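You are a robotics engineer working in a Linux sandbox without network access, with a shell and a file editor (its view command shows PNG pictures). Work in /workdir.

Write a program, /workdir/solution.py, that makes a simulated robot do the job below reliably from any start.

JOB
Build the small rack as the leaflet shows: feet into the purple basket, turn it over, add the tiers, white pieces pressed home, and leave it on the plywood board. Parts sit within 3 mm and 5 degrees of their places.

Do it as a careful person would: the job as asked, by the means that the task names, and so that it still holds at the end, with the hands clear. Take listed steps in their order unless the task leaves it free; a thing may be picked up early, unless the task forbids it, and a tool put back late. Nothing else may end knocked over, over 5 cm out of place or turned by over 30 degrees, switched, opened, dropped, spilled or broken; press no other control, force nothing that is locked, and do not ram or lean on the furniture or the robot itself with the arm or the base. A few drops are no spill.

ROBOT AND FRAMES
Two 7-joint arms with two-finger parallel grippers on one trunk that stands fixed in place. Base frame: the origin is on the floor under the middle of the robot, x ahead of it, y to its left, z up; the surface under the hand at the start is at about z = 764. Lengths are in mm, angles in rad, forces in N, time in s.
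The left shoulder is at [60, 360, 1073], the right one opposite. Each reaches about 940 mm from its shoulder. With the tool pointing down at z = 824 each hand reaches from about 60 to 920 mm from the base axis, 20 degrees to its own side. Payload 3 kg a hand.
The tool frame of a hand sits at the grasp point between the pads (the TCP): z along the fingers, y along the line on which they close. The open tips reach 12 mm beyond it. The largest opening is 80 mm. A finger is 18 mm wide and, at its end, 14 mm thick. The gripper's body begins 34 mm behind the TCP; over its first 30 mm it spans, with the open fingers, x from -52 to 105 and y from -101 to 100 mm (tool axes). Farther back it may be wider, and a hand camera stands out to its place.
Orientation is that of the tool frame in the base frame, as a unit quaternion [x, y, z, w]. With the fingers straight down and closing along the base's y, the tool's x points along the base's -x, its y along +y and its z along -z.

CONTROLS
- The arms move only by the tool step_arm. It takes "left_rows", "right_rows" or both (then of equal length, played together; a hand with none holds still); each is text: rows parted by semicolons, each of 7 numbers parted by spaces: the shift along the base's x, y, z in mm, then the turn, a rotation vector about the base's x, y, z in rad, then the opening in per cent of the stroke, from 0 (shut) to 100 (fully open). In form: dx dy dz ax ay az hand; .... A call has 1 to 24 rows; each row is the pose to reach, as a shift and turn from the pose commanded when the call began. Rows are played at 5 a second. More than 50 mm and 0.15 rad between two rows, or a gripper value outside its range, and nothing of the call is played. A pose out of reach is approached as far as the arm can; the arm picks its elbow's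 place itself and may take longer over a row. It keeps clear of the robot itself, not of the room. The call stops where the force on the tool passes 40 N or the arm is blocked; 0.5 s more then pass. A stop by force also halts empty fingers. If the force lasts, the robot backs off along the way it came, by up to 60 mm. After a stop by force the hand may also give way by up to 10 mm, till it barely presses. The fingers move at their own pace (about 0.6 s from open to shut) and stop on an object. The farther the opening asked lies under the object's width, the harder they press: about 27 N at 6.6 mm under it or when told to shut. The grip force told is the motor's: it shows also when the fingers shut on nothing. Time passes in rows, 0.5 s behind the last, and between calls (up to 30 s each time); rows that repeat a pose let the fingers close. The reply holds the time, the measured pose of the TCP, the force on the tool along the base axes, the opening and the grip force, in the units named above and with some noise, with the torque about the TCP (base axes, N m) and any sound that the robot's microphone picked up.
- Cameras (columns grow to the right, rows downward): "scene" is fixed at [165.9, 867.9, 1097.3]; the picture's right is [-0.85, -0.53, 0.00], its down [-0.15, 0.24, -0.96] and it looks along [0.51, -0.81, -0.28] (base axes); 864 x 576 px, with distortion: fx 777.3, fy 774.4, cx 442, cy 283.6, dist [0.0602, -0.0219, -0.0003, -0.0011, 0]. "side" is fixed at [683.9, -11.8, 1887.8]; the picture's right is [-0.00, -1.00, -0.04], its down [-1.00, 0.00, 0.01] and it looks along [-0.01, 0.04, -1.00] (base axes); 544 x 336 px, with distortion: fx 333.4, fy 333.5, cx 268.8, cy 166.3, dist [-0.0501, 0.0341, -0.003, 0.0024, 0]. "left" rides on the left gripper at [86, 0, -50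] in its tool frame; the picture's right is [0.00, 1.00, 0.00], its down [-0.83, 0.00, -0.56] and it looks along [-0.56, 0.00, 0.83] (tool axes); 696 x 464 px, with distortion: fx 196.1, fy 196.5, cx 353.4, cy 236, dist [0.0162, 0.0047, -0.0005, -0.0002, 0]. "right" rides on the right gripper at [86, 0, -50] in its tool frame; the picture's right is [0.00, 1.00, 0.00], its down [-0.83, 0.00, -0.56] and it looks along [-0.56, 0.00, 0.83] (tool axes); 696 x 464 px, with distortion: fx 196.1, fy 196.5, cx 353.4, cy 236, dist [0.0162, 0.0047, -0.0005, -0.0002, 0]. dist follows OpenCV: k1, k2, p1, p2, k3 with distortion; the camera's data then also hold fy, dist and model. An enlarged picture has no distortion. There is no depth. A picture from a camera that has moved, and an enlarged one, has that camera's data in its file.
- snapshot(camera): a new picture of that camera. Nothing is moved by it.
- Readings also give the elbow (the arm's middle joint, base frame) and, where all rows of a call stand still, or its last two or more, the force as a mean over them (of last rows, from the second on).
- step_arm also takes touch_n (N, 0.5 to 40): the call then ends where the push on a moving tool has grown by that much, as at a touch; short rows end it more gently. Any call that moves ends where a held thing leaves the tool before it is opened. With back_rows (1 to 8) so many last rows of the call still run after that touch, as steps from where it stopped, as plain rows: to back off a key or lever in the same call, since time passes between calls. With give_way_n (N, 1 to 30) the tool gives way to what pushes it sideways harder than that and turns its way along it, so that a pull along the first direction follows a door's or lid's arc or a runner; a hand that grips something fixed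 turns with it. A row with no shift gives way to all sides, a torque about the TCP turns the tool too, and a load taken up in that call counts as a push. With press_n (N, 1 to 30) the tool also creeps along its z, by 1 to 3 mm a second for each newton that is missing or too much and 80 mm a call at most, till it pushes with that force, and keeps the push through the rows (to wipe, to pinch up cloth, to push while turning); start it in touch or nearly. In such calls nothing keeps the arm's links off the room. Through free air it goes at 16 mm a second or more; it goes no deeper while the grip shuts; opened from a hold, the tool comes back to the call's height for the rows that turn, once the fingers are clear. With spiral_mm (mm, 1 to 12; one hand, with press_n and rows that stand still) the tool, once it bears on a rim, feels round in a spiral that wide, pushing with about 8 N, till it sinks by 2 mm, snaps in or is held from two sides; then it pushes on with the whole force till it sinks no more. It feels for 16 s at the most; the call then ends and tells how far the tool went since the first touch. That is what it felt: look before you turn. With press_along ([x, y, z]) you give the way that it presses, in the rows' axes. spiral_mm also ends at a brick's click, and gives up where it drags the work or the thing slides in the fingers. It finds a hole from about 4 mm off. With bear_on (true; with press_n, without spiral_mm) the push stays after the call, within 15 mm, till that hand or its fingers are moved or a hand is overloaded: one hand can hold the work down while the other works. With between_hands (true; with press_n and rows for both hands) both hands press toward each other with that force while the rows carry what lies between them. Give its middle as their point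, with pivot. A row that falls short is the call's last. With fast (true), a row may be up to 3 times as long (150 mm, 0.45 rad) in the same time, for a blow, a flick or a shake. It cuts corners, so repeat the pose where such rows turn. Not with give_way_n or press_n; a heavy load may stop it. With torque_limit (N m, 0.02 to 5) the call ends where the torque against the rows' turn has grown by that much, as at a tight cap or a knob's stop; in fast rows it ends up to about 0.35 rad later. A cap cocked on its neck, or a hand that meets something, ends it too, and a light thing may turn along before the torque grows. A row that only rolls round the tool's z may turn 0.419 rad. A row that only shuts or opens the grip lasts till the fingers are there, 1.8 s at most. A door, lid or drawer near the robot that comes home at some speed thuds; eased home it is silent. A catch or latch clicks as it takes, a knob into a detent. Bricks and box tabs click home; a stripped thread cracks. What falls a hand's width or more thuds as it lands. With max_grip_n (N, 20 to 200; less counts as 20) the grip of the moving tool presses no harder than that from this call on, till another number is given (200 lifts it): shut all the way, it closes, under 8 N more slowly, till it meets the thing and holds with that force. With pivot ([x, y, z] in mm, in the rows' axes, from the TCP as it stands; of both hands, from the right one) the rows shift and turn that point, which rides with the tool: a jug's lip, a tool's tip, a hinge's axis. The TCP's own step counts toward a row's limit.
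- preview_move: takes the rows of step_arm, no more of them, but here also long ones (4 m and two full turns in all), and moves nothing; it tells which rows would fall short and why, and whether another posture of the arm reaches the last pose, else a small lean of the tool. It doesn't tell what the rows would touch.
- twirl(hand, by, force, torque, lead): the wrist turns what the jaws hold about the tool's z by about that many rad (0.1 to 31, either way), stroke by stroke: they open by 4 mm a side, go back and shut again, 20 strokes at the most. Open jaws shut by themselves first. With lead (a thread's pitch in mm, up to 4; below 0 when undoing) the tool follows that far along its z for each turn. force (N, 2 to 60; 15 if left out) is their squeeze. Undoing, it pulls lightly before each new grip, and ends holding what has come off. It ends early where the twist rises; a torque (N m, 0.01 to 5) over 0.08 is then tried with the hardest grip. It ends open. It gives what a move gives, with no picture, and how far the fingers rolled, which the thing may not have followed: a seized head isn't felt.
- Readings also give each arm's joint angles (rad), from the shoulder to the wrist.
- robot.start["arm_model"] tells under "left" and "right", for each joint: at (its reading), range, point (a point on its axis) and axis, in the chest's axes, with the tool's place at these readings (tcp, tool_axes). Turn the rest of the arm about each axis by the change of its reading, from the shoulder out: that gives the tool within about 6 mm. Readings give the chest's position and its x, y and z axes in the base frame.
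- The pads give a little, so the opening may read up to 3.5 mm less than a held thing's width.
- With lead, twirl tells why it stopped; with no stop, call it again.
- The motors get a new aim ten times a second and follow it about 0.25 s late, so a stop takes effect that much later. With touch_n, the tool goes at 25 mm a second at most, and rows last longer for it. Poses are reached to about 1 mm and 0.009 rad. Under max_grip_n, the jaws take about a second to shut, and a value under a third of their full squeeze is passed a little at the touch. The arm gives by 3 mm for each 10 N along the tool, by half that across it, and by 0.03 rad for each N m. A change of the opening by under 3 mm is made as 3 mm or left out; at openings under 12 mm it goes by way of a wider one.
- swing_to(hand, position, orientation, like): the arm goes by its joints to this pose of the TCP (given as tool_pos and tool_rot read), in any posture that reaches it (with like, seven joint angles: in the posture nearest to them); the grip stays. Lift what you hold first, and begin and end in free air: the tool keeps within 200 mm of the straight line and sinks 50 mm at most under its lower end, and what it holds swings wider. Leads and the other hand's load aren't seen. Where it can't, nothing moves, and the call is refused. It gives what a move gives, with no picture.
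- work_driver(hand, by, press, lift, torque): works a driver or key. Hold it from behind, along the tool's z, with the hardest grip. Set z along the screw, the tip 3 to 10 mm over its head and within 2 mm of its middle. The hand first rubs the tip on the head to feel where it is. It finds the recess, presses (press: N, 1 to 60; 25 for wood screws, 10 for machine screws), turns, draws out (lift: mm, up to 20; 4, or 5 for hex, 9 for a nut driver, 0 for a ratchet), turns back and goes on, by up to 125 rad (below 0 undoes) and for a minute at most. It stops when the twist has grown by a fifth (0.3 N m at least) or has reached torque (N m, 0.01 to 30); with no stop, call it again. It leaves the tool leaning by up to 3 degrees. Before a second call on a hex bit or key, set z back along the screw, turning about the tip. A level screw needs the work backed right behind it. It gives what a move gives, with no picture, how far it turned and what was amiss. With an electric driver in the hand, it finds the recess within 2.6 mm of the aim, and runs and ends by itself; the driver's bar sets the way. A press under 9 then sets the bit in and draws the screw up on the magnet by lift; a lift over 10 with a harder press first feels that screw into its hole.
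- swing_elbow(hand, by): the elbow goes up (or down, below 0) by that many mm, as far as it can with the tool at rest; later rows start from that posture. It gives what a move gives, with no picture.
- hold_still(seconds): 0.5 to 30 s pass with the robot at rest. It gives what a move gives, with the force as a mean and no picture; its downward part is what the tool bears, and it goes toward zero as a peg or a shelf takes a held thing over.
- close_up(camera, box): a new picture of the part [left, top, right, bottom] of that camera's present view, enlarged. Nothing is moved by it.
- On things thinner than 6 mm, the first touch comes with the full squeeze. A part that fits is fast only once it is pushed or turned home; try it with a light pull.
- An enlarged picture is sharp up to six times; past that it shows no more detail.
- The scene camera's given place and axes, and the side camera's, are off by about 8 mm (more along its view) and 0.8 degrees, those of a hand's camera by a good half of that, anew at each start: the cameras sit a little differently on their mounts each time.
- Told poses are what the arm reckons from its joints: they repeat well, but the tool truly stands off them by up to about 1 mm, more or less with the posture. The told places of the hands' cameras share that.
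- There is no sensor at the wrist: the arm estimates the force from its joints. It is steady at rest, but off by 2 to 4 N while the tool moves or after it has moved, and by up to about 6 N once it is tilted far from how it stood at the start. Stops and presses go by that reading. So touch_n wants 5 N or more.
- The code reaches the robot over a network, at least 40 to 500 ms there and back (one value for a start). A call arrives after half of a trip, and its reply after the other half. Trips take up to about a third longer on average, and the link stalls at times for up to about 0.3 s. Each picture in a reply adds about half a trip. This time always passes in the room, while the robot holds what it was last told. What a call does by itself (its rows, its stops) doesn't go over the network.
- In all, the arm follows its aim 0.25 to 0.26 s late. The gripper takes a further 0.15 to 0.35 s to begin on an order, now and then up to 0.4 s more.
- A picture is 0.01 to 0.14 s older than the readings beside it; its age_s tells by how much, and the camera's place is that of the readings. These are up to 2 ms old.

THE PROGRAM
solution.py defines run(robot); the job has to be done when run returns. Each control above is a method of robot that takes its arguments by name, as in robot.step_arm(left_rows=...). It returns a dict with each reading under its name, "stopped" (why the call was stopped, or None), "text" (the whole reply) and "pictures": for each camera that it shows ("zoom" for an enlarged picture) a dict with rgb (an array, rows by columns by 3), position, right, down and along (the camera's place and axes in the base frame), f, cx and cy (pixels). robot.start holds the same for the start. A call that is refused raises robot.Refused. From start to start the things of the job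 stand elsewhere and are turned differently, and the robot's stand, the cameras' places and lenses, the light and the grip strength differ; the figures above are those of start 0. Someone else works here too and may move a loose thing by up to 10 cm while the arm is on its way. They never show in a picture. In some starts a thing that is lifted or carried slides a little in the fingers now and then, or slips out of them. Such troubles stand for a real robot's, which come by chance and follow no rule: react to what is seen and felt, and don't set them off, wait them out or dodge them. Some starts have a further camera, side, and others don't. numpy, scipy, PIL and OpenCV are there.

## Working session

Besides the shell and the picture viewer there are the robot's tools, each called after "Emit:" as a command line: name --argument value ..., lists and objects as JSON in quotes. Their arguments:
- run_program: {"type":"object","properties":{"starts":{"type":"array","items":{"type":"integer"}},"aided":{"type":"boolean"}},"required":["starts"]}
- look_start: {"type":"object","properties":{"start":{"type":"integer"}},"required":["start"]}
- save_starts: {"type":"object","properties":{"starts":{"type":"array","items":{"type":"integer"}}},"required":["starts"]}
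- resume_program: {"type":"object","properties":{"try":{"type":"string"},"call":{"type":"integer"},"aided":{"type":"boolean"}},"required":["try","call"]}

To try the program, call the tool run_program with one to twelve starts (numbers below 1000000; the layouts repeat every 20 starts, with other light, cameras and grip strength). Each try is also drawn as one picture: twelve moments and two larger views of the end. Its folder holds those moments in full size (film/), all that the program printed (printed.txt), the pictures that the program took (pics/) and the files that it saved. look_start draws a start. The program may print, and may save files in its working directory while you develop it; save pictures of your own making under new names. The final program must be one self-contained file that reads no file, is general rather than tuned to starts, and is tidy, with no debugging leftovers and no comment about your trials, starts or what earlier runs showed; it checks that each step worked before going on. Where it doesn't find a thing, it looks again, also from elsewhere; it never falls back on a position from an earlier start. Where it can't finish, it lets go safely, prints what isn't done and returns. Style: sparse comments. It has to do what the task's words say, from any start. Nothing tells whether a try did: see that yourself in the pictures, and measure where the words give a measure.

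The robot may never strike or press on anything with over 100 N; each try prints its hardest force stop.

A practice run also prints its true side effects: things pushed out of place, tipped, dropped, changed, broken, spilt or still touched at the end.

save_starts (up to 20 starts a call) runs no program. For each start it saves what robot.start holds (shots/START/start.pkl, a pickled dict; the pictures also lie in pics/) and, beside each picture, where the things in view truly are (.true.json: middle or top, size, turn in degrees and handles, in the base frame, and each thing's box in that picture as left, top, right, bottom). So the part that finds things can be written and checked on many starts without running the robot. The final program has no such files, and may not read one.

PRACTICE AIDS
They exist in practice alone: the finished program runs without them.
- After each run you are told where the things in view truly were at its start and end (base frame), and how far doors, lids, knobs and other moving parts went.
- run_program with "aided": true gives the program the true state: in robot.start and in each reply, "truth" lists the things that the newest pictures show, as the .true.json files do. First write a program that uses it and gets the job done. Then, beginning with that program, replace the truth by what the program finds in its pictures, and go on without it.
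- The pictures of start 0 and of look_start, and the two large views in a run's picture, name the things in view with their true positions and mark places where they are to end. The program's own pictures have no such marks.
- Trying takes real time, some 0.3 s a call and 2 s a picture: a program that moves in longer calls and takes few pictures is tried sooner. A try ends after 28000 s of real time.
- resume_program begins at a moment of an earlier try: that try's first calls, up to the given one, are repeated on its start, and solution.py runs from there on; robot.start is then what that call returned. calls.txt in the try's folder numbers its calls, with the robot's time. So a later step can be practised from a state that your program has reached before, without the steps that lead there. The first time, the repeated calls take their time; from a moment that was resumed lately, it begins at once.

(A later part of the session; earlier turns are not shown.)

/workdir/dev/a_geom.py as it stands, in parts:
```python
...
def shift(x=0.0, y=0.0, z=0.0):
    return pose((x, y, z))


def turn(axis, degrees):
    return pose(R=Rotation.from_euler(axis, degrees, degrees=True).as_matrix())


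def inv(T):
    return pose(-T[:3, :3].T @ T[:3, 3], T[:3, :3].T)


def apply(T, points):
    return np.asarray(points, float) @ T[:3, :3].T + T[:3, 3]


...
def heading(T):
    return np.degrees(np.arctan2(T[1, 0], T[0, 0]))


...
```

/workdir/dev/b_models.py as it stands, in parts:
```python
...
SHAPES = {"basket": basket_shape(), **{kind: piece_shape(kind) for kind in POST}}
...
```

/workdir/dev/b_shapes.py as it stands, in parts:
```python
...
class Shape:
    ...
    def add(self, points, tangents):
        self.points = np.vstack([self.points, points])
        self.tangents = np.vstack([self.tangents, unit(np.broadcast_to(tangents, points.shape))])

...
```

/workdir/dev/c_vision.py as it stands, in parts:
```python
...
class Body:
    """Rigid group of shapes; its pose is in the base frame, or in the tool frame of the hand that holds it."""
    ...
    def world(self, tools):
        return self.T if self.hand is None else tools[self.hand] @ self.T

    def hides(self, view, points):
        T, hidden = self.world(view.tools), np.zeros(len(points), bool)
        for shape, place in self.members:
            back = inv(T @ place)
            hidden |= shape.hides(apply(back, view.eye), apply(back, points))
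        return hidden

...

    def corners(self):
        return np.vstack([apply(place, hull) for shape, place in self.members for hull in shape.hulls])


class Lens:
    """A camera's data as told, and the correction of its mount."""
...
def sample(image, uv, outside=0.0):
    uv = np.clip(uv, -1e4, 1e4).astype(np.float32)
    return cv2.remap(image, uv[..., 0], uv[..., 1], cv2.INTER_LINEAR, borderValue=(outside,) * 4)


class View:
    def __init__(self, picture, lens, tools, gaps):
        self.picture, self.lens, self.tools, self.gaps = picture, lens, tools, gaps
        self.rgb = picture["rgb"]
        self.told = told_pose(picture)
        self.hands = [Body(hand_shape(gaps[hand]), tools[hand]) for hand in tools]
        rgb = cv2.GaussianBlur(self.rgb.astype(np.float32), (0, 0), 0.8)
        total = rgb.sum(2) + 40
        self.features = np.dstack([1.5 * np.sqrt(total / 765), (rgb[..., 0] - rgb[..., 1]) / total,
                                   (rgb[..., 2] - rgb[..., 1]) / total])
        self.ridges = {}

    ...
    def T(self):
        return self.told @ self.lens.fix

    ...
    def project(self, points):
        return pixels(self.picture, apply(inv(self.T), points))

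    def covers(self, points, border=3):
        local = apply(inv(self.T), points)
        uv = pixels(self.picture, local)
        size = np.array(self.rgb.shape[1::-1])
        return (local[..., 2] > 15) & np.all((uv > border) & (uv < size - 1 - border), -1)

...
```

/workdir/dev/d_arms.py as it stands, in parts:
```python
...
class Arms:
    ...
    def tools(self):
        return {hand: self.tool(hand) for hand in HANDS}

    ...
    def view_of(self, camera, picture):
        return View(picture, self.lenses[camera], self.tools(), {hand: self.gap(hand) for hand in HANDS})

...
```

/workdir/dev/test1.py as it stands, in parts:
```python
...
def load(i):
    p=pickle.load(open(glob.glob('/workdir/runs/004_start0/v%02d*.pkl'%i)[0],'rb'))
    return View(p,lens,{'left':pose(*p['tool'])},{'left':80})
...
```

```bash
cd /workdir; cat dev/exp2.py; echo ------; cat dev/exp3.py
```

```text
def push(a,h,home,limit=33):
    a.heard=''
    a.move(h,shift(z=9)@home,step=2.5,rest=1,loaded=True)
    lat=np.zeros(2)
    for i in range(14):
        e=a.tool(h)[:3,3]-home[:3,3]
        F=a.force(h)
        if F[2]>limit or ('snap' in a.heard and e[2]<1 and F[2]>10): break
        d=np.clip((limit+1.5-F[2])*0.55,1,4)
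        st=a.play({h:[shift(-0.8*e[0],-0.8*e[1],-d)@a.aim[h]]},step=2,rest=1,loaded=True)
        if st: break
    print('push end',a.heard,(a.tool(h)[:3,3]-home[:3,3]).round(1))
    a.play({h:[a.tool(h)]},step=8,rest=1,loaded=True)
def place_piece(a,h,kind,P,seat,rack,depth):
    G=shift(z=RAIL[kind]-depth)@DOWN
    a.opening[h]=30
    a.move(h,shift(z=110)@P@G); a.move(h,P@G,step=25)
    a.jaws(h,0); a.move(h,shift(z=14)@P@G,step=7); a.move(h,shift(z=110)@P@G)
    held=Body(SHAPES[kind],inv(G),h)
    a.move(h,pose(np.r_[seat(rack.T)[:2,3],max(a.aim[h][2,3],(seat(rack.T)@G)[2,3]+40)],DOWN[:3,:3]))
    a.move(h,shift(z=18)@seat(rack.T)@G)
    v=a.close_up(h,apply(a.tool(h),[(70,0,40),(60,0,110),(0,0,0),(20,70,60),(20,-70,60)]))
    search([v],held,[],grid(x=(3,1),y=(2,1),z=(2,2),rx=(3,1.5),ry=(2,2)))
    t1=fit([v],[held],[(4,1,4,3,4,1)],[rack])
    search([v],rack,[held],grid(x=(8,1),y=(8,1),rz=(3,1)))
    t2=fit([v],[rack],[(4,4,.5,.2,.2,2)],[held])
    print(kind,'held',show(held.T),match(t1),'rack',show(rack.T),match(t2)); DRAW(v,[held,rack],tag=kind)
    home=seat(rack.T)@inv(held.T)
    a.move(h,shift(z=14)@home)
    push(a,h,home)
    a.jaws(h,18); a.move(h,shift(z=60)@a.aim[h])
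def park(a,h):
    a.move(h,pose(np.r_[a.aim[h][:2,3],max(a.aim[h][2,3],1050)],a.aim[h][:3,:3]),shift(450,SIDE[h]*400,1100)@DOWN)
def truth(a,cam='scene'):
    r=a.robot.snapshot(camera=cam)
    for t in r['truth']:
        if t['name'].startswith(('small','purple','arched')): print('      ',t['name'],t['centre'],t['yaw'],t['tilt'],t['foot_top_z'])
def run(robot):
    a=Arms(robot)
    a.lenses['left'].fix=twist([3.0,1.8,-1.7,-.001,.0035,-.0035])
    blue=Body(SHAPES['basket'],shift(597,-215,818)@turn('z',90)); vs=[]
    for att in (DOWN,turn('z',60)@DOWN,turn('z',-60)@DOWN,turn('y',25)@DOWN,turn('y',-20)@DOWN):
        a.move('right',a.viewpoint('right',blue.T[:3,3],240,att)); vs.append(a.close_up('right',apply(blue.T,blue.corners()*1.15)))
    ta=fit(vs,[blue],[(.3,.3,.3,.1,.1,.1)],lenses=[a.lenses['right']],widths=(12,8,6,4,2.5,1.5,1))
    print('FIX',untwist(a.lenses['right'].fix),ta[0,:,1]/ta[0,:,0])
    park(a,'right')
    rack=Body(SHAPES['basket'],shift(705,60,772)@turn('z',90)@turn('x',180))
    for h,y,e in (('left',235,1),('right',-115,-1)):
        place=shift(85*e,0,-27)@turn('x',180)@turn('z',-90)
        place_piece(a,h,'foot',shift(765,y,784),lambda T:T@place,rack,0)
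        rack.members.append((SHAPES['foot'],place))
        park(a,h)
    truth(a)
    h='left'; G=place@shift(z=RAIL['foot']-1)@DOWN
    a.opening[h]=24
    a.move(h,shift(z=110)@rack.T@G); a.move(h,rack.T@G,step=25); a.jaws(h,0)
    a.move(h,shift(z=20)@a.aim[h],step=7); a.move(h,shift(z=150)@a.aim[h])
    truth(a)
    rack.T=inv(G); rack.hand=h
    A=shift(540,60,1130)@turn('x',-90)@DOWN
    a.move(h,A)
    W=A@rack.T; print('rack',show(W))
    B=min((W@shift(0,j*55.5,-8)@turn('x',j*-9)@turn('z',k)@DOWN for j in(-1,1) for k in (0,180)),key=lambda T:T[0,3]-50*T[2,0])
    print('B',show(B),B)
    a.opening['right']=40
    a.move('right',B@shift(z=-130))
    v=a.close_up('right',apply(W,rack.corners()*1.15))
    search([v],rack,[],grid(x=(4,2),y=(4,2),z=(12,2),ry=(6,2)),1.5)
    t=fit([v],[rack],[(4,4,8,3,6,3)]); print('in hand',show(rack.T),show(inv(G)),match(t)); DRAW(v,[rack],tag='hand')
    SEEN('scene',a.view_of('scene',robot.snapshot(camera='scene')['pictures']['scene']))
    B=a.tool(h)@rack.T@inv(W)@B
    a.move('right',B@shift(z=-30)); a.move('right',B,step=10)
    a.jaws('right',0); a.jaws('left',30)
    rack.T=inv(a.tool('right'))@a.tool(h)@rack.T; rack.hand='right'
    a.move(h,a.aim[h]@shift(z=-90))
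    v=a.snapshot('right'); T0=rack.T
    search([v],rack,[],grid(y=(4,2),z=(4,2),rx=(10,2)),1.5)
    t=fit([v],[rack],[(3,3,3,6,3,3)]); print('in hand',show(rack.T),show(T0),match(t)); DRAW(v,[rack],tag='hand')
    a.move(h,shift(450,400,1100)@DOWN)
    goal=shift(605,50,844)@turn('z',90)
    goal=min((goal,goal@turn('z',180)),key=lambda T:apart(T@inv(rack.T),a.aim['right'])[1])
    a.move('right',shift(z=100)@goal@inv(rack.T))
    v=a.snapshot('right'); t=fit([v],[rack],[(3,3,3,6,3,3)]); print('in hand',show(rack.T),match(t)); DRAW(v,[rack],tag='hand')
    truth(a)
    a.move('right',shift(z=8)@goal@inv(rack.T))
    print(a.play({'right':[shift(z=-5)@goal@inv(rack.T)]},step=2,touch_n=5))
    a.jaws('right',30); a.move('right',a.aim['right']@shift(z=-70))
    truth(a)
    park(a,'right')
    print('real',time.time()-T00)
------
def push(a,h,home,limit=33):
    a.heard=''
    a.move(h,shift(z=9)@home,step=2.5,rest=1,loaded=True)
    lat=np.zeros(2)
    for i in range(14):
        e=a.tool(h)[:3,3]-home[:3,3]
        F=a.force(h)
        if F[2]>limit or ('snap' in a.heard and e[2]<1 and F[2]>10): break
        d=np.clip((limit+1.5-F[2])*0.55,1,4)
        st=a.play({h:[shift(-0.8*e[0],-0.8*e[1],-d)@a.aim[h]]},step=2,rest=1,loaded=True)
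        if st: break
    print('push end',a.heard,(a.tool(h)[:3,3]-home[:3,3]).round(1))
    a.play({h:[a.tool(h)]},step=8,rest=1,loaded=True)
def place_piece(a,h,kind,P,seat,rack,depth):
    G=shift(z=RAIL[kind]-depth)@DOWN
    a.opening[h]=30
    a.move(h,shift(z=110)@P@G); a.move(h,P@G,step=25)
    a.jaws(h,0); a.move(h,shift(z=14)@P@G,step=7); a.move(h,shift(z=110)@P@G)
    held=Body(SHAPES[kind],inv(G),h)
    a.move(h,pose(np.r_[seat(rack.T)[:2,3],max(a.aim[h][2,3],(seat(rack.T)@G)[2,3]+40)],DOWN[:3,:3]))
    a.move(h,shift(z=18)@seat(rack.T)@G)
    v=a.close_up(h,apply(a.tool(h),[(70,0,40),(60,0,110),(0,0,0),(20,70,60),(20,-70,60)]))
    search([v],held,[],grid(x=(3,1),y=(2,1),z=(2,2),rx=(3,1.5),ry=(2,2)))
    t1=fit([v],[held],[(4,1,4,3,4,1)],[rack])
    search([v],rack,[held],grid(x=(8,1),y=(8,1),rz=(3,1)))
    t2=fit([v],[rack],[(4,4,.5,.2,.2,2)],[held])
    print(kind,'held',show(held.T),match(t1),'rack',show(rack.T),match(t2)); DRAW(v,[held,rack],tag=kind)
    home=seat(rack.T)@inv(held.T)
    a.move(h,shift(z=14)@home)
    push(a,h,home)
    a.jaws(h,18); a.move(h,shift(z=60)@a.aim[h])
def park(a,h):
    a.move(h,pose(np.r_[a.aim[h][:2,3],max(a.aim[h][2,3],1050)],a.aim[h][:3,:3]),shift(450,SIDE[h]*400,1100)@DOWN)
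def truth(a,cam='scene'):
    r=a.robot.snapshot(camera=cam)
    for t in r['truth']:
        if t['name'].startswith(('small','purple','arched')) and t['centre'][0]<700 and abs(t['centre'][1])<200: print('      ',t['name'],t['centre'],t['yaw'],t['tilt'],t['foot_top_z'])

def run(robot):
    st=pickle.load(open('/workdir/shots/0/start.pkl','rb'))
    print(robot.start.keys())
    now=dict(robot.start); robot.start=st
    a=Arms(robot); a.now.update({k:v for k,v in now.items() if k!='pictures'}); a.aim=a.tools(); VERB[0]=False
    a.lenses['left'].fix=twist([3.0,1.8,-1.7,-.001,.0035,-.0035])
    a.lenses['right'].fix=twist([-0.357,0.714,2.76,-0.0043,-0.0043,0.0054])
    for h in HANDS:
        t=a.now['t']
        r=a.note(robot.swing_to(hand=h,position=[450,SIDE[h]*400,1100],orientation=[0,1,0,0],like=[0,-.5,0,2.5,0,1.1,0])); a.aim[h]=a.tool(h); print(r[h+'_joint angles'],r['t']-t,r['text'][-200:])
    print(robot.preview_move(left_rows='100 0 0 0 0 0 50;600 0 0 0 0 0 50')['text'])
    rack=Body([(SHAPES['basket'],np.eye(4))]+[(SHAPES['foot'],shift(85*e,0,-27)@turn('x',180)@turn('z',-90)) for e in(1,-1)],shift(607,51,844)@turn('z',90.6))
    for h,y,e in (('left',355,1),('right',-235,-1)):
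        place=shift(85*e,0,0)@turn('z',-90)
        place_piece(a,h,'side',shift(765,y,784),lambda T:T@place,rack,3.5)
        rack.members.append((SHAPES['side'],place))
        park(a,h)
    h='left'
    P=shift(597,335,818)@turn('z',90)
    G=shift(0,55.5,-8)@turn('x',-9)@turn('z',180)@DOWN
    print('G',(P@G).round(2))
    VERB[0]=True
    a.opening[h]=36
    a.move(h,P@G@shift(z=-90)); a.move(h,P@G,step=25); a.jaws(h,0); a.move(h,shift(z=15)@P@G,step=8); a.move(h,shift(z=210)@P@G)
    held=Body(SHAPES['basket'],inv(G),h)
    v=a.snapshot(h); t=fit([v],[held],[(3,3,3,6,3,3)],widths=(6,4,2.5,1.5,1)); print('own',show(held.T),show(inv(G)),match(t)); DRAW(v,[held],tag='own')
    seat=rack.T@shift(z=102)
    a.move(h,shift(z=70)@seat@inv(held.T)); a.move(h,shift(z=20)@seat@inv(held.T))
    v=a.snapshot(h); t=fit([v],[held,rack],[(3,3,3,6,3,3),(3,3,.5,.2,.2,2)]); print('own',show(held.T),show(rack.T),match(t[0]),match(t[1])); DRAW(v,[held,rack],tag='own')
    print('rel own',show(inv(rack.T)@a.tool(h)@held.T))
    o='right'
    a.move(o,a.viewpoint(o,apply(rack.T,[0,0,100]),300,turn('z',70)@turn('y',-28)@DOWN))
    v=a.close_up(o,np.vstack([apply(rack.T,rack.corners()*1.1),apply(a.tool(h),[[0,0,-100]])]))
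    h2=Body(SHAPES['basket'],held.T,h); r2=Body(rack.members,rack.T)
    t=fit([v],[h2,r2],[(3,3,3,6,3,3),(3,3,2,.4,.4,2)]); print('other',show(h2.T),show(r2.T),match(t[0]),match(t[1])); DRAW(v,[h2,r2],tag='other')
    print('rel other',show(inv(r2.T)@a.tool(h)@h2.T))
    v=a.close_up(o,apply(a.tool(h),[[-60,-110,20],[110,110,-150],[-60,110,-150],[110,-110,20]]))
    home=r2.T@shift(z=102)@inv(h2.T)
    a.move(h,shift(z=14)@home)
    push(a,h,home,limit=10)
    truth(a)
    v=a.close_up(o,apply(rack.T,rack.corners()*1.1))
    a.jaws(h,30); a.move(h,a.aim[h]@shift(z=-70))
    truth(a)
    park(a,o)
    a.opening[h]=0
    for e in (1,-1):
        home=seat@shift(85*e,0,12)@turn('z',-90)@DOWN
        a.move(h,shift(z=60)@home); a.move(h,shift(z=16)@home)
        push(a,h,home,limit=30); a.move(h,shift(z=60)@home)
        truth(a)
    a.move(o,a.viewpoint(o,apply(a.tool(h),[20,0,-50]),260,turn('z',90)@turn('y',-56)@DOWN))
    v=a.close_up(o,apply(a.tool(h),[[-60,0,20],[110,0,-150],[-60,0,-150],[110,0,20]]))
    print('real',time.time()-T00)
```

```bash
cd /workdir; cat mont.py; ls shots/0 shots/0/pics; python mont.py tmp/m0.png 2 1 shots/0/pics/000_scene.png shots/0/pics/000_side.png shots/0/pics/000_left.png shots/0/pics/000_right.png; cat shots/0/pics/000_side.true.json | python -c "
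import json,sys
d=json.load(sys.stdin)
for t in (d if isinstance(d,list) else d.get('things',d)): print(t)
" | cut -c1-330
```

```text
import sys
from PIL import Image
def mont(files,out,cols=2,scale=1.0):
    ims=[Image.open(f).convert('RGB') for f in files]
    w=int(max(i.width for i in ims)*scale);h=int(max(i.height for i in ims)*scale)
    rows=(len(ims)+cols-1)//cols
    M=Image.new('RGB',(w*cols,h*rows))
    for k,i in enumerate(ims):
        M.paste(i.resize((int(i.width*scale),int(i.height*scale)),Image.LANCZOS),((k%cols)*w,(k//cols)*h))
    M.save(out)
if __name__=='__main__':
    mont(sys.argv[4:],sys.argv[1],int(sys.argv[2]),float(sys.argv[3]))
shots/0:
pics
start.pkl

shots/0/pics:
000_left.json
000_left.png
000_left.true.json
000_right.json
000_right.png
000_right.true.json
000_scene.json
000_scene.png
000_scene.true.json
000_side.json
000_side.png
000_side.true.json
{'name': 'plywood board', 'top': [685.0, 60.0, 772.0], 'size': [840.0, 330.0], 'yaw': -90.0}
{'name': 'purple basket', 'centre': [705.0, 60.0, 795.0], 'size': [189.0, 123.0, 46.0], 'yaw': -90.0, 'tilt': 180, 'foot_top_z': [772.0, 818.0], 'box': [231, 141, 288, 178]}
{'name': 'small pink basket', 'centre': [597.0, 335.0, 795.0], 'size': [189.0, 123.0, 46.0], 'yaw': -90.0, 'tilt': 0, 'foot_top_z': [772.0, 818.0], 'box': [146, 174, 204, 212]}
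{'name': 'small blue basket', 'centre': [597.0, -215.0, 795.0], 'size': [189.0, 123.0, 46.0], 'yaw': -90.0, 'tilt': 0, 'foot_top_z': [772.0, 818.0], 'box': [314, 173, 375, 212]}
{'name': 'small foot panel', 'centre': [765.0, 235.0, 801.0], 'size': [15.0, 119.0, 56.0], 'yaw': -90.0, 'tilt': 0, 'foot_top_z': [773.0, 829.0], 'box': [201, 122, 209, 159]}
{'name': 'small foot panel', 'centre': [765.0, -115.0, 801.0], 'size': [15.0, 119.0, 56.0], 'yaw': -90.0, 'tilt': 0, 'foot_top_z': [773.0, 829.0], 'box': [310, 121, 316, 159]}
{'name': 'small side panel', 'centre': [765.0, 355.0, 821.0], 'size': [15.0, 119.0, 96.0], 'yaw': -90.0, 'tilt': 0, 'foot_top_z': [773.0, 869.0], 'box': [161, 121, 173, 159]}
{'name': 'small side panel', 'centre': [765.0, -235.0, 821.0], 'size': [15.0, 119.0, 96.0], 'yaw': -90.0, 'tilt': 0, 'foot_top_z': [773.0, 869.0], 'box': [346, 120, 356, 159]}
{'name': 'small side panel', 'centre': [765.0, 415.0, 821.0], 'size': [15.0, 119.0, 96.0], 'yaw': -90.0, 'tilt': 0, 'foot_top_z': [773.0, 869.0], 'box': [142, 121, 156, 159]}
{'name': 'small side panel', 'centre': [765.0, -295.0, 821.0], 'size': [15.0, 119.0, 96.0], 'yaw': -90.0, 'tilt': 0, 'foot_top_z': [773.0, 869.0], 'box': [365, 120, 376, 159]}
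{'name': 'arched handle', 'centre': [765.0, 295.0, 800.0], 'size': [15.0, 119.0, 54.0], 'yaw': -90.0, 'tilt': 0, 'foot_top_z': [773.0, 827.0], 'box': [184, 123, 191, 159]}
{'name': 'arched handle', 'centre': [765.0, -175.0, 800.0], 'size': [15.0, 119.0, 54.0], 'yaw': -90.0, 'tilt': 0, 'foot_top_z': [773.0, 827.0], 'box': [328, 122, 333, 159]}
{'name': 'rack parts board', 'centre': [685.0, 60.0, 774.0], 'size': [840.0, 330.0, 20.0], 'yaw': -90.0, 'tilt': 0, 'foot_top_z': [764.0, 784.0], 'box': [137, 115, 386, 214]}
```

View /workdir/tmp/m0.png

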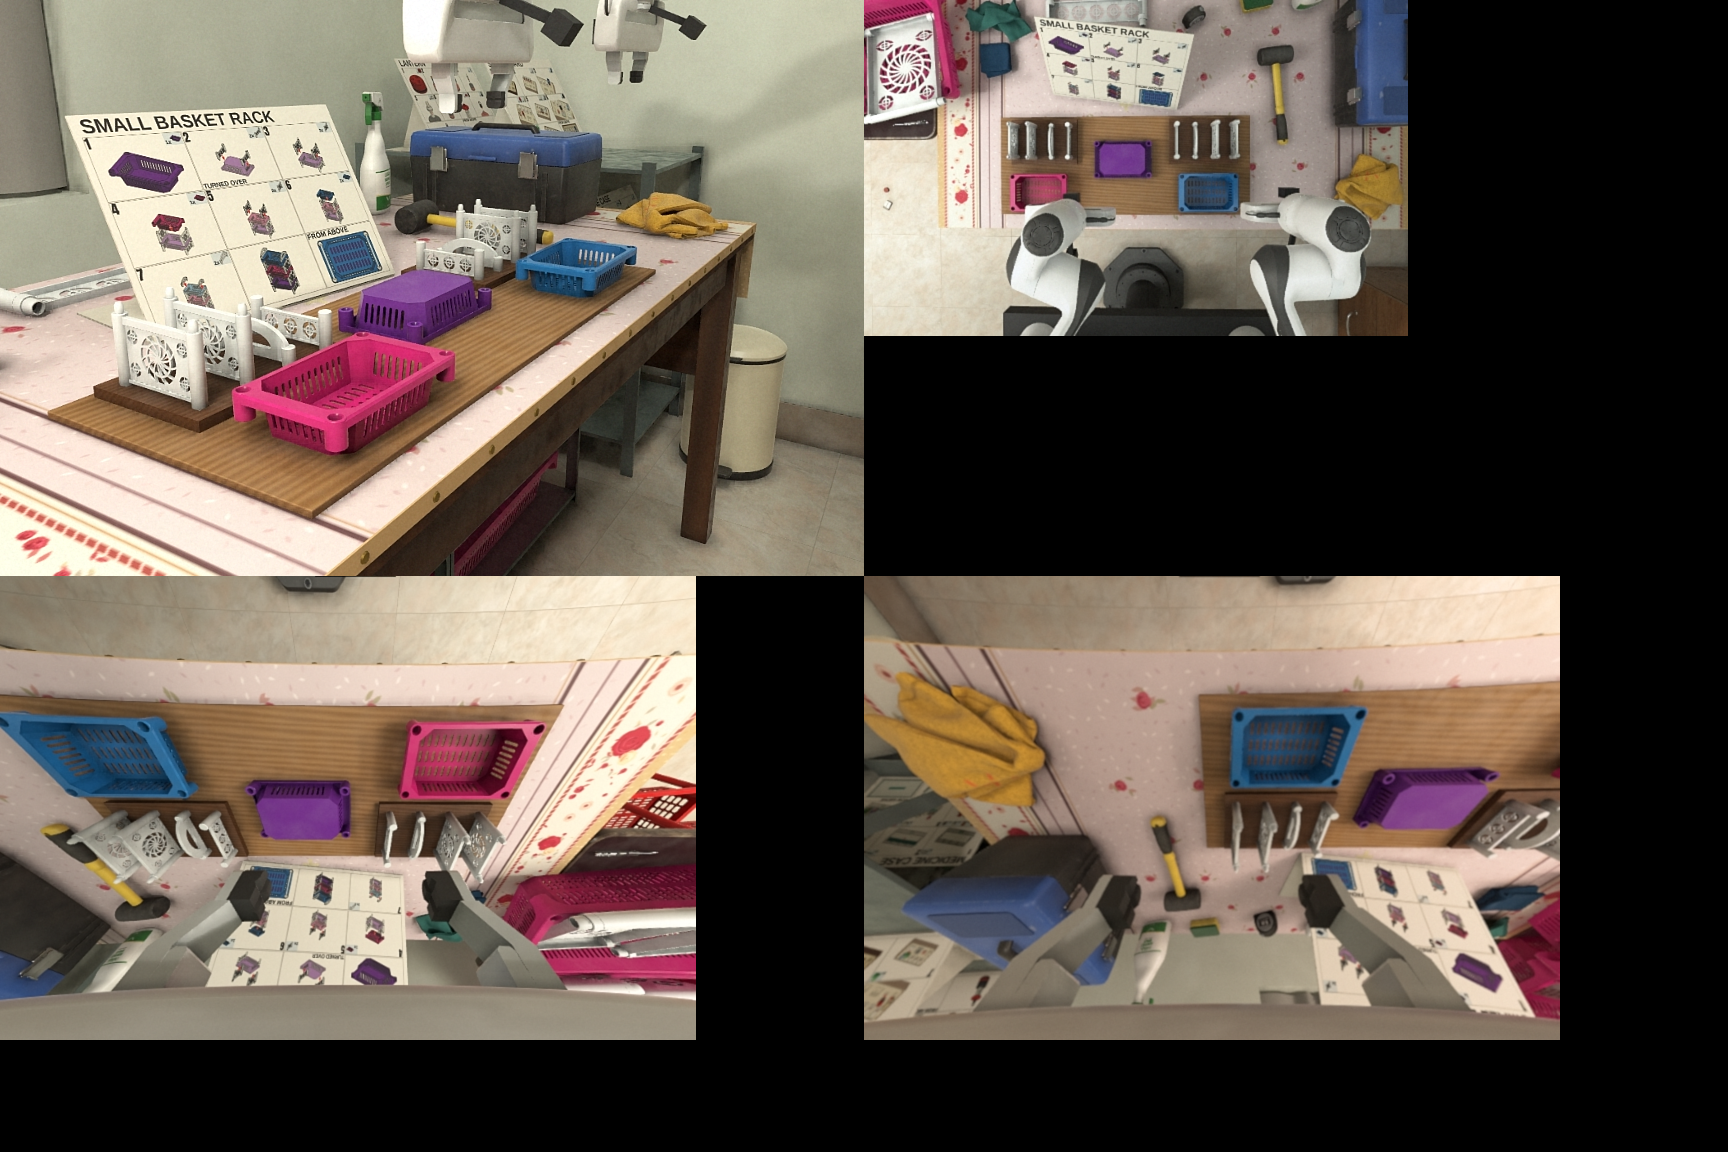

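```bash
cd /workdir; cat > dev/load.py <<'E'
import pickle,sys,json,glob,os
for f in ('a_geom','b_shapes','b_models','c_vision','d_arms','dbg'):
    exec(open('/workdir/dev/%s.py'%f).read())
def loadview(path,lens=None):
    d=pickle.load(open(path,'rb'))
    if lens is None:
        lens=Lens(d['picture']); lens.fix=d['fix']
    v=View(d['picture'],lens,d['tools'],d['gaps']); v.name=os.path.basename(path)[:-4]; v.cam=d['cam']
    return v
E
cat > tmp/t.py <<'E'
exec(open('/workdir/dev/load.py').read())
ims=[]
for p in sorted(glob.glob('/workdir/runs/007_start0/v00[68]*.pkl')):
    v=loadview(p); T=v.tools['left']
    im=cv2.resize(v.rgb[...,::-1],None,fx=1.2,fy=1.2)
    for x in range(-60,141,20):
        for z in range(-200,21,20):
            uv=v.project(apply(T,[[x,0,z]]))[0]*1.2
            cv2.circle(im,tuple(int(a) for a in uv),2,(0,0,255) if (x%100==0 or z%100==0) else (0,255,0),-1)
    ims.append(im); print(p,apply(inv(T),v.eye))
cv2.imwrite('/workdir/tmp/m.png',np.hstack(ims))
E
python tmp/t.py
```

```text
/workdir/runs/007_start0/v006_right.pkl [-245.37147526  -16.48074596 -130.53358501]
/workdir/runs/007_start0/v008_right.pkl [  23.24763704 -256.74097453  -51.5738967 ]
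```

View /workdir/tmp/m.png

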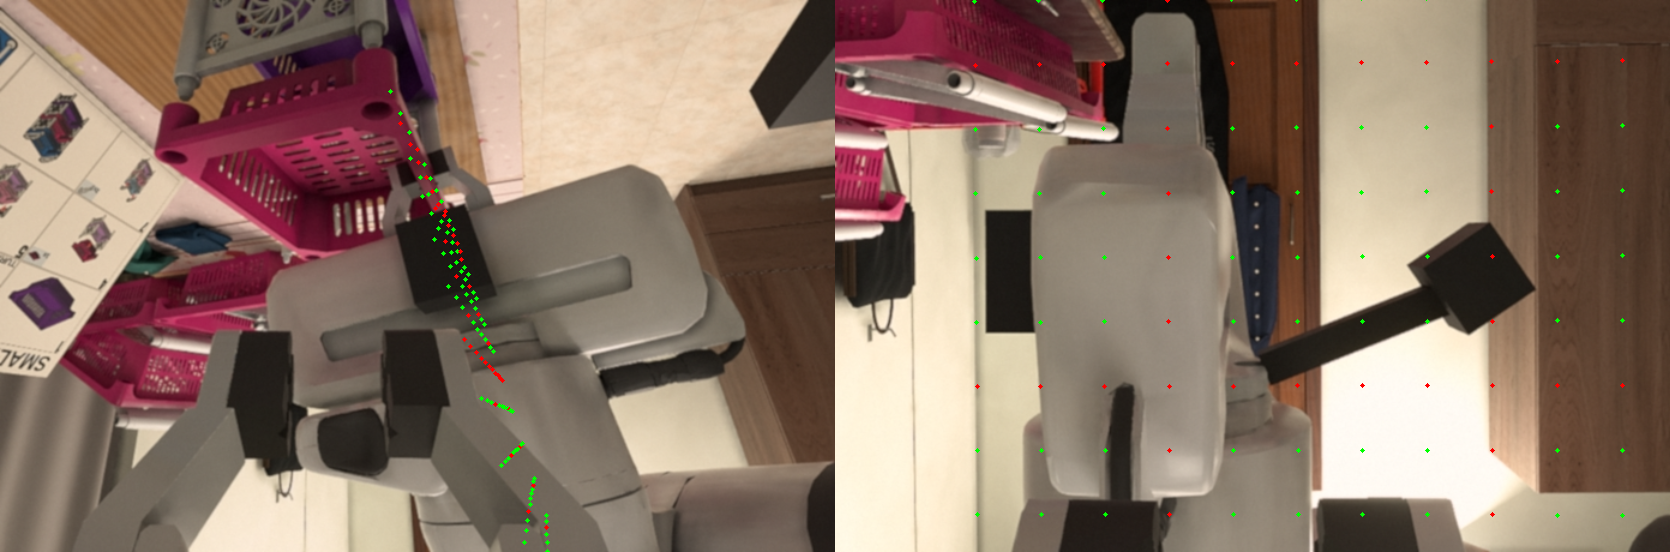

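```bash
cd /workdir; cat >> dev/load.py <<'E'
class FakeRobot:
    def __init__(s,n): s.start=pickle.load(open('/workdir/shots/%d/start.pkl'%n,'rb'))
BOARDS={0:(685,60),1:(585,110),2:(635,210),3:(635,160),5:(635,160),6:(635,160),9:(635,160),4:(585,210),8:(585,210),7:(535,260),10:(735,210),11:(585,60),12:(685,210),18:(685,210),13:(635,110),14:(585,160),15:(585,160),16:(735,110),17:(685,160),19:(685,160)}
def true_bodies(n):
    x,y=BOARDS[n%20]; B=SHAPES['basket']
    d={'purple':Body(B,shift(x+20,y,772)@turn('z',90)@turn('x',180)),'pink':Body(B,shift(x-88,y+275,818)@turn('z',90)),'blue':Body(B,shift(x-88,y-275,818)@turn('z',90))}
    for k,dy in (('foot',175),('handle',235),('side',295),('side',355)):
        for s in (1,-1): d['%s%d'%(k,dy*s)]=Body(SHAPES[k],shift(x+80,y+dy*s,784),name=k)
    return d
def start_views(n):
    r=FakeRobot(n); a=Arms(r)
    return a,{c:a.view_of(c,p) for c,p in r.start['pictures'].items()}
E
cat > tmp/t.py <<'E'
exec(open('/workdir/dev/load.py').read())
def sil(v,b):
    m=np.zeros(v.rgb.shape[:2],np.uint8)
    for sh,pl in b.members:
        for h in sh.hulls:
            cv2.fillConvexPoly(m,cv2.convexHull(v.project(apply(b.T@pl,h)).astype(np.int32)),1)
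    return m
from collections import defaultdict
S=defaultdict(list)
for n in range(20):
    a,vs=start_views(n); tb=true_bodies(n); x,y=BOARDS[n]
    for c,v in vs.items():
        hsv=cv2.cvtColor(v.rgb.astype(np.float32)/255,cv2.COLOR_RGB2HSV)
        for k in ('purple','pink','blue'):
            if not v.covers(tb[k].T[None,:3,3])[0] or any(h.hides(v,tb[k].T[None,:3,3])[0] for h in v.hands): continue
            m=cv2.erode(sil(v,tb[k]),np.ones((7,7),np.uint8))>0
            p=hsv[m]
            if len(p)>50 and np.median(p[:,1])>.3: S[k].append(np.r_[np.percentile((p[:,0]-100)%360+100,[25,50,75]),np.percentile(p[:,1],[20,50]),np.percentile(p[:,2],[15,50])])
        for k,pts in (('board',[(x+dx,y+dy,772) for dx in range(-150,-80,10) for dy in range(-120,120,10)]),('cloth',[(x+dx,y+dy,764) for dx in range(-150,100,10) for dy in range(-520,-450,10)])):
            pts=np.array(pts,float); ok=v.covers(pts)
            if ok.sum()>30:
                p=sample(hsv,v.project(pts[ok])[None])[0]; S[k].append(np.r_[np.percentile((p[:,0]+100)%360-100,[25,50,75]),np.percentile(p[:,1],[20,50]),np.percentile(p[:,2],[15,50])])
for k,s in S.items():
    s=np.array(s); print(k,len(s)); print(np.percentile(s,[0,5,50,95,100],axis=0).round(2))
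print([ (FakeRobot(n).start['left_tool_pos'],FakeRobot(n).start['right_tool_pos']) for n in (1,7,10,16)])
E
python tmp/t.py
```

```text
purple 73
[[225.   270.   270.75   0.12   0.33   0.16   0.25]
 [270.39 272.   274.46   0.36   0.52   0.17   0.31]
 [281.54 282.46 285.23   0.53   0.59   0.25   0.45]
 [291.68 294.38 316.95   0.62   0.65   0.39   0.62]
 [305.83 307.16 397.5    0.63   0.67   0.47   0.7 ]]
pink 56
[[330.   331.61 335.56   0.     0.46   0.22   0.31]
 [332.02 333.76 337.11   0.17   0.53   0.25   0.36]
 [337.72 339.1  344.11   0.57   0.68   0.32   0.46]
 [343.86 348.27 362.5    0.69   0.77   0.42   0.59]
 [346.74 353.   380.     0.7    0.78   0.49   0.68]]
blue 76
[[205.88 206.76 208.09   0.16   0.31   0.17   0.25]
 [206.11 207.52 209.27   0.19   0.38   0.21   0.29]
 [208.53 210.   213.     0.46   0.66   0.27   0.35]
 [211.68 214.83 233.21   0.62   0.74   0.37   0.48]
 [214.5  217.04 386.67   0.66   0.75   0.42   0.55]]
board 77
[[  3.63  24.29  24.67   0.01   0.01   0.19   0.4 ]
 [ 26.42  27.    27.6    0.06   0.09   0.29   0.44]
 [ 28.57  29.11  30.14   0.45   0.47   0.48   0.53]
 [ 31.79  42.23 173.79   0.52   0.53   0.63   0.67]
 [ 33.1  206.57 214.33   0.59   0.6    0.8    0.84]]
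cloth 78
[[-88.64 -84.4  -78.7    0.02   0.03   0.21   0.33]
 [-62.86 -55.1  -33.97   0.04   0.05   0.29   0.39]
 [ 16.53  18.21  24.06   0.12   0.14   0.51   0.59]
 [ 34.71 208.03 211.11   0.22   0.47   0.72   0.77]
 [147.06 209.76 212.93   0.39   0.53   0.92   0.98]]
[([655.3, 193.0, 1059.1], [509.0, -245.2, 1046.8]), ([532.9, 311.2, 1043.8], [614.4, -173.9, 1033.4]), ([553.3, 283.1, 1067.2], [560.7, -231.2, 1058.3]), ([574.5, 234.9, 1066.2], [603.3, -327.0, 1003.4])]
```

```bash
cd /workdir; cat > dev/c2_find.py <<'E'


# ---------------------------------------------------------------- finding things by their colour

HUES = {"purple": (285, 28), "pink": (339, 19), "blue": (210, 20), "wood": (29, 12)}
BOARD = (840.0, 330.0)


def tint(view, colour):
    """How much each pixel has of this colour, from 0 to 1."""
    if colour not in view.tints:
        rgb = cv2.GaussianBlur(view.rgb.astype(np.float32) / 255, (0, 0), 0.7)
        hue, saturation, value = cv2.split(cv2.cvtColor(rgb, cv2.COLOR_RGB2HSV))
        if colour == "white":
            share = np.minimum((0.42 - saturation) / 0.14, (value - 0.22) / 0.12)
        else:
            middle, width = HUES[colour]
            off = np.abs((hue - middle + 180) % 360 - 180)
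            share = np.minimum(np.minimum((width - off) / 5, (saturation - 0.24) / 0.12), (value - 0.08) / 0.06)
        view.tints[colour] = np.clip(share, 0, 1)
    return view.tints[colour]


class Chart:
    """Level grid of cells around a point."""

    def __init__(self, middle, reach, cell):
        self.cell = cell
        counts = np.ceil(np.broadcast_to(reach, 2) / cell).astype(int)
        self.corner = np.asarray(middle[:2], float) - counts * cell
        self.xy = self.corner + cell * np.stack(np.meshgrid(*(np.arange(2 * n + 1) for n in counts)), -1)
        self.shape = self.xy.shape[:2]

    def cells(self, points):
        return (np.asarray(points)[..., :2] - self.corner) / self.cell

    def fill(self, image, points, value):
        outline = cv2.convexHull(np.round(self.cells(points) * 8).astype(np.int32))
        return cv2.fillConvexPoly(image, outline, value, shift=3)

    def shadow(self, view, body, z):
        """The cells at height z that lie in line with the body, seen from the camera."""
        image, eye = np.zeros(self.shape, np.float32), view.eye
        for hull in body.hulls(view.tools):
            depth = eye[2] - hull[:, 2:]
            if depth.min() > 5:
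                self.fill(image, eye + (hull - eye) * (eye[2] - z) / depth, 1.0)
        return image

    def colour(self, view, colour, z):
        """The colour's share in each cell at height z, and whether the camera sees that cell."""
        points = np.dstack([self.xy, np.full(self.shape, z)])
        seen = view.covers(points)
        coarse = points[::3, ::3]
        hidden = np.any([hand.hides(view, coarse.reshape(-1, 3)) for hand in view.hands], 0).reshape(coarse.shape[:2])
        seen &= ~hidden.repeat(3, 0).repeat(3, 1)[:self.shape[0], :self.shape[1]]
        return sample(tint(view, colour), view.project(points)) * seen, seen.astype(np.float32)

    def mean_colour(self, views, colour, z):
        share, seen = np.sum([self.colour(view, colour, z) for view in views], 0)
        return share / np.maximum(seen, 1)

    def peaks(self, score, least, spacing, most):
        score, found = score.copy(), []
        while len(found) < most and score.max() > least:
            found.append(np.unravel_index(score.argmax(), self.shape))
            score[np.linalg.norm(self.xy - self.xy[found[-1]], axis=2) < spacing] = -np.inf
        return found


def box(length, width, T=np.eye(4)):
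    return apply(T, [(i * length / 2, j * width / 2, 0) for i in (-1, 1) for j in (-1, 1)])


def stencil(cell, yaw, inner, outer):
    """Filter that gives the mean over a turned rectangle less the mean over a frame around it."""
    chart = Chart((0, 0), np.hypot(*outer) / 2, cell)
    inside, around = (chart.fill(np.zeros(chart.shape, np.float32), box(*size, turn("z", yaw)), 1.0)
                      for size in (inner, outer))
    return inside / inside.sum() - (around - inside) / (around - inside).sum()


def best_rectangle(chart, image, yaws, inner, outer):
    scores = np.array([cv2.filter2D(image, -1, stencil(chart.cell, yaw, inner, outer), borderType=cv2.BORDER_CONSTANT)
                       for yaw in yaws])
    return scores.max(0), np.asarray(yaws)[scores.argmax(0)]


def find_board(views, z):
    chart = Chart((600, 0), (600, 1100), 5.0)
    wood = chart.mean_colour(views, "wood", z)
    score, yaw = best_rectangle(chart, wood, np.arange(0, 180, 2), BOARD, np.add(BOARD, 60))
    best = np.unravel_index(score.argmax(), chart.shape)
    return shift(*chart.xy[best], z) @ turn("z", yaw[best]), score[best]


def match_outline(views, shape, colour, near, rests, reach, yaws):
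    """The resting pose near this point whose outline covers that colour best, and how well it does."""
    z = np.mean([apply(rest, np.vstack(shape.hulls))[:, 2].mean() for rest in rests])
    chart, window = Chart(near, 150 + reach, 3.0), Chart(near, 150, 3.0)
    layers = [(view, *chart.colour(view, colour, z)) for view in views]
    layers = [layer for layer in layers if layer[2].mean() > 0.2]
    best, best_score = None, 0.0
    for rest in rests if layers else []:
        for yaw in yaws:
            body, sums = Body(shape, shift(*near[:2]) @ turn("z", yaw) @ rest), 0
            for view, share, seen in layers:
                inside = window.shadow(view, body, z)
                around = cv2.dilate(inside, np.ones((9, 9), np.uint8)) - inside
                sums = sums + np.array([cv2.matchTemplate(image, part / max(part.sum(), 1), cv2.TM_CCORR)
                                        for part in (inside, around) for image in (share, seen)])
            score = sums[0] / np.maximum(sums[1], 0.7) - sums[2] / np.maximum(sums[3], 0.01)
            row, column = np.unravel_index(score.argmax(), score.shape)
            if score[row, column] > best_score:
                slide = chart.corner - window.corner + chart.cell * np.array([column, row])
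                best, best_score = shift(*slide) @ body.T, score[row, column]
    return best, best_score


def find_basket(views, colour, near, reach, rests):
    chart = Chart(near, reach, 6.0)
    patch = cv2.GaussianBlur(chart.mean_colour(views, colour, np.mean([rest[2, 3] for rest in rests])), (0, 0), 6)
    guesses = [match_outline(views, SHAPES["basket"], colour, chart.xy[peak], rests, 45, np.arange(0, 180, 7.5))
               for peak in chart.peaks(patch, 0.2, 110, 3)]
    return sorted((guess for guess in guesses if guess[1] > 0.3), key=lambda guess: -guess[1])
E
python - <<'E'
import re
p='/workdir/dev/c_vision.py'; s=open(p).read()
s=s.replace('''    def corners(self):
        return np.vstack([apply(place, hull) for shape, place in self.members for hull in shape.hulls])
''','''    def hulls(self, tools=None):
        T = self.world(tools)
        return [apply(T @ place, hull) for shape, place in self.members for hull in shape.hulls]

    def corners(self, tools=None):
        return np.vstack(self.hulls(tools))
''').replace("self.ridges = {}","self.ridges, self.tints = {}, {}")
open(p,'w').write(s)
p='/workdir/dev/load.py'; s=open(p).read()
s=s.replace("'c_vision',","'c_vision','c2_find',"); open(p,'w').write(s)
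E
cat > tmp/t.py <<'E'
exec(open('/workdir/dev/load.py').read())
for n in range(20):
    a,vs=start_views(n); tb=true_bodies(n); x,y=BOARDS[n]
    V=[v for c,v in vs.items() if c!='side']
    t=time.time(); B,s=find_board(V,772); out='%2d board %5.0f %4.0f yaw %3.0f s%.2f t%.1f'%(n,B[0,3]-x,B[1,3]-y,heading(B),s,time.time()-t)
    for k in ('purple','pink','blue'):
        t=time.time(); g=find_basket(V,k,B[:3,3],(300,550),[shift(z=818),shift(z=772)@turn('x',180)])
        T=g[0][0]; out+=' | %s %3.0f %3.0f z%.0f y%3.0f %s t%.1f'%(k,*(T[:2,3]-tb[k].T[:2,3]),T[2,3],heading(T),np.round([q[1] for q in g],2),time.time()-t)
    print(out)
E
python tmp/t.py
```

```text
 0 board   -10   15 yaw  90 s0.38 t0.8 | purple  -9   0 z772 y 90 [0.8  0.44 0.41] t1.6 | pink  -3   4 z818 y 90 [0.74 0.4  0.36] t1.4 | blue  -6  -1 z818 y 90 [0.76 0.51 0.32] t1.6
 1 board   -20   10 yaw  90 s0.33 t0.7 | purple  -1  -2 z772 y 90 [0.67 0.35 0.33] t1.6 | pink -22  11 z818 y 90 [0.62 0.44 0.41] t1.4 | blue  -1  -3 z818 y 90 [0.48 0.41] t1.6
 2 board    -5    0 yaw  90 s0.40 t0.7 | purple   2  -6 z772 y 90 [0.74 0.4  0.34] t1.5 | pink   5  -5 z818 y 90 [0.77 0.41 0.39] t1.5 | blue   2  -1 z818 y 90 [0.75 0.44] t1.6
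 3 board    -5    5 yaw  90 s0.42 t0.7 | purple  -1  -1 z772 y 90 [0.85 0.47 0.46] t1.5 | pink  -1   0 z818 y 90 [0.83 0.45 0.43] t1.0 | blue   2   1 z818 y 90 [0.76 0.45 0.35] t1.5
 4 board   -10  -10 yaw  90 s0.36 t0.7 | purple   0  -1 z772 y 90 [0.76 0.46 0.44] t1.6 | pink  -3   3 z818 y 90 [0.71 0.47] t1.1 | blue   0  -5 z818 y 90 [0.73 0.42] t1.6
 5 board    -5   -5 yaw  90 s0.40 t0.7 | purple -16  -8 z818 y 90 [0.76 0.46 0.44] t1.5 | pink  -4   2 z818 y 90 [0.73 0.46 0.35] t1.4 | blue  -4   0 z818 y 90 [0.71 0.51 0.31] t1.6
 6 board    -5   15 yaw  90 s0.39 t0.8 | purple  -4  -3 z772 y 90 [0.73 0.4  0.38] t1.6 | pink   2  -2 z818 y 90 [0.71 0.43 0.41] t1.4 | blue  -1  -4 z818 y 90 [0.64 0.44] t1.6
 7 board   -15    0 yaw  90 s0.39 t0.8 | purple  -2  -3 z772 y 90 [0.82 0.48 0.42] t1.4 | pink   1  -5 z818 y 90 [0.78 0.53 0.42] t1.1 | blue  -2   2 z818 y 82 [0.69 0.45 0.34] t1.6
 8 board  -125 -170 yaw  88 s0.31 t0.8 | purple   2   1 z772 y 90 [0.6  0.39 0.39] t1.6 | pink  38 -19 z818 y 90 [0.51 0.45] t1.1 | blue  -1  -6 z818 y 90 [0.6  0.36] t1.6
 9 board   -15   10 yaw  90 s0.36 t0.7 | purple   1   7 z772 y 90 [0.7  0.39 0.38] t1.5 | pink -17   5 z818 y 90 [0.67 0.39 0.39] t1.0 | blue   1   6 z818 y 90 [0.58 0.38 0.31] t1.5
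10 board   -10   10 yaw  90 s0.35 t0.7 | purple   0   4 z772 y 90 [0.69 0.39 0.36] t1.5 | pink   0  -1 z818 y 90 [0.71 0.39 0.39] t1.2 | blue   6   3 z818 y 90 [0.67 0.5 ] t1.5
11 board    15   -5 yaw  90 s0.43 t0.7 | purple   4  -2 z772 y 90 [0.65 0.4  0.38] t1.5 | pink  22 -25 z818 y 90 [0.64 0.45 0.4 ] t1.2 | blue  31   0 z818 y 90 [0.5  0.36] t1.6
12 board   -15  -55 yaw  90 s0.28 t0.8 | purple   4  -1 z772 y 90 [0.69 0.46 0.42] t1.6 | pink -17 -39 z818 y 90 [0.57 0.48 0.42] t1.2 | blue  -2  -8 z818 y 90 [0.65 0.47] t1.5
13 board     0    0 yaw  90 s0.44 t0.7 | purple   1  -6 z772 y 90 [0.81 0.41 0.38] t1.5 | pink   7 -14 z818 y 90 [0.71 0.39 0.37] t1.2 | blue  -2  -1 z818 y 90 [0.84 0.44] t1.5
14 board   -10   10 yaw  90 s0.37 t0.7 | purple  -6  -5 z772 y 90 [0.8  0.47 0.4 ] t1.6 | pink  -6   8 z818 y 90 [0.76 0.49 0.48] t1.1 | blue  -3  -3 z818 y 90 [0.76 0.44 0.35] t1.6
15 board   -10    5 yaw  90 s0.39 t0.7 | purple   0 -10 z772 y 90 [0.85 0.49 0.47] t1.5 | pink  -3  -6 z818 y 90 [0.9  0.46 0.44] t1.1 | blue   0  -8 z818 y 90 [0.68 0.43 0.37] t1.5
16 board     0   -5 yaw  90 s0.43 t0.7 | purple   1  -2 z772 y 90 [0.77 0.45 0.44] t1.5 | pink   4  -1 z818 y 90 [0.77 0.42 0.39] t1.2 | blue   4  -3 z818 y 90 [0.76 0.44 0.44] t1.5
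17 board    -5  -20 yaw  88 s0.34 t0.7 | purple  -1  -8 z772 y 90 [0.76 0.47 0.45] t1.5 | pink   2 -10 z818 y 90 [0.83 0.53 0.35] t1.4 | blue  -1 -12 z818 y 90 [0.69 0.43] t1.5
18 board     5    5 yaw  90 s0.38 t0.7 | purple  -3  -4 z818 y 90 [0.75 0.44 0.42] t1.5 | pink   6   3 z818 y 90 [0.73 0.42 0.35] t1.3 | blue   6   1 z818 y 90 [0.69 0.45 0.45] t1.5Traceback (most recent call last):
  File "/workdir/tmp/t.py", line 8, in <module>
    T=g[0][0]; out+=' | %s %3.0f %3.0f z%.0f y%3.0f %s t%.1f'%(k,*(T[:2,3]-tb[k].T[:2,3]),T[2,3],heading(T),np.round([q[1] for q in g],2),time.time()-t)
      ~^^^
IndexError: list index out of range
```

```bash
cd /workdir; cat > tmp/t.py <<'E'
exec(open('/workdir/dev/load.py').read())
rows=[]
for n in (8,19,12,11):
    a,vs=start_views(n)
    ch=Chart((600,0),(450,900),5.0)
    ims=[]
    for c in ('scene','left','right'):
        v=vs[c]; pts=np.dstack([ch.xy,np.full(ch.shape,772)])
        im=sample(v.rgb,v.project(pts))*ch.colour(v,'wood',772)[1][...,None]
        ims.append(im.astype(np.uint8)[...,::-1].transpose(1,0,2)[::-1,::-1])
    w=ch.mean_colour([vs[c] for c in ('scene','left','right')],'wood',772)
    ims.append(np.dstack([(w*255).astype(np.uint8).T[::-1,::-1]]*3))
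    rows.append(np.hstack(ims))
cv2.imwrite('tmp/m.png',np.vstack(rows))
E
python tmp/t.py
```

```text
(no output)
```

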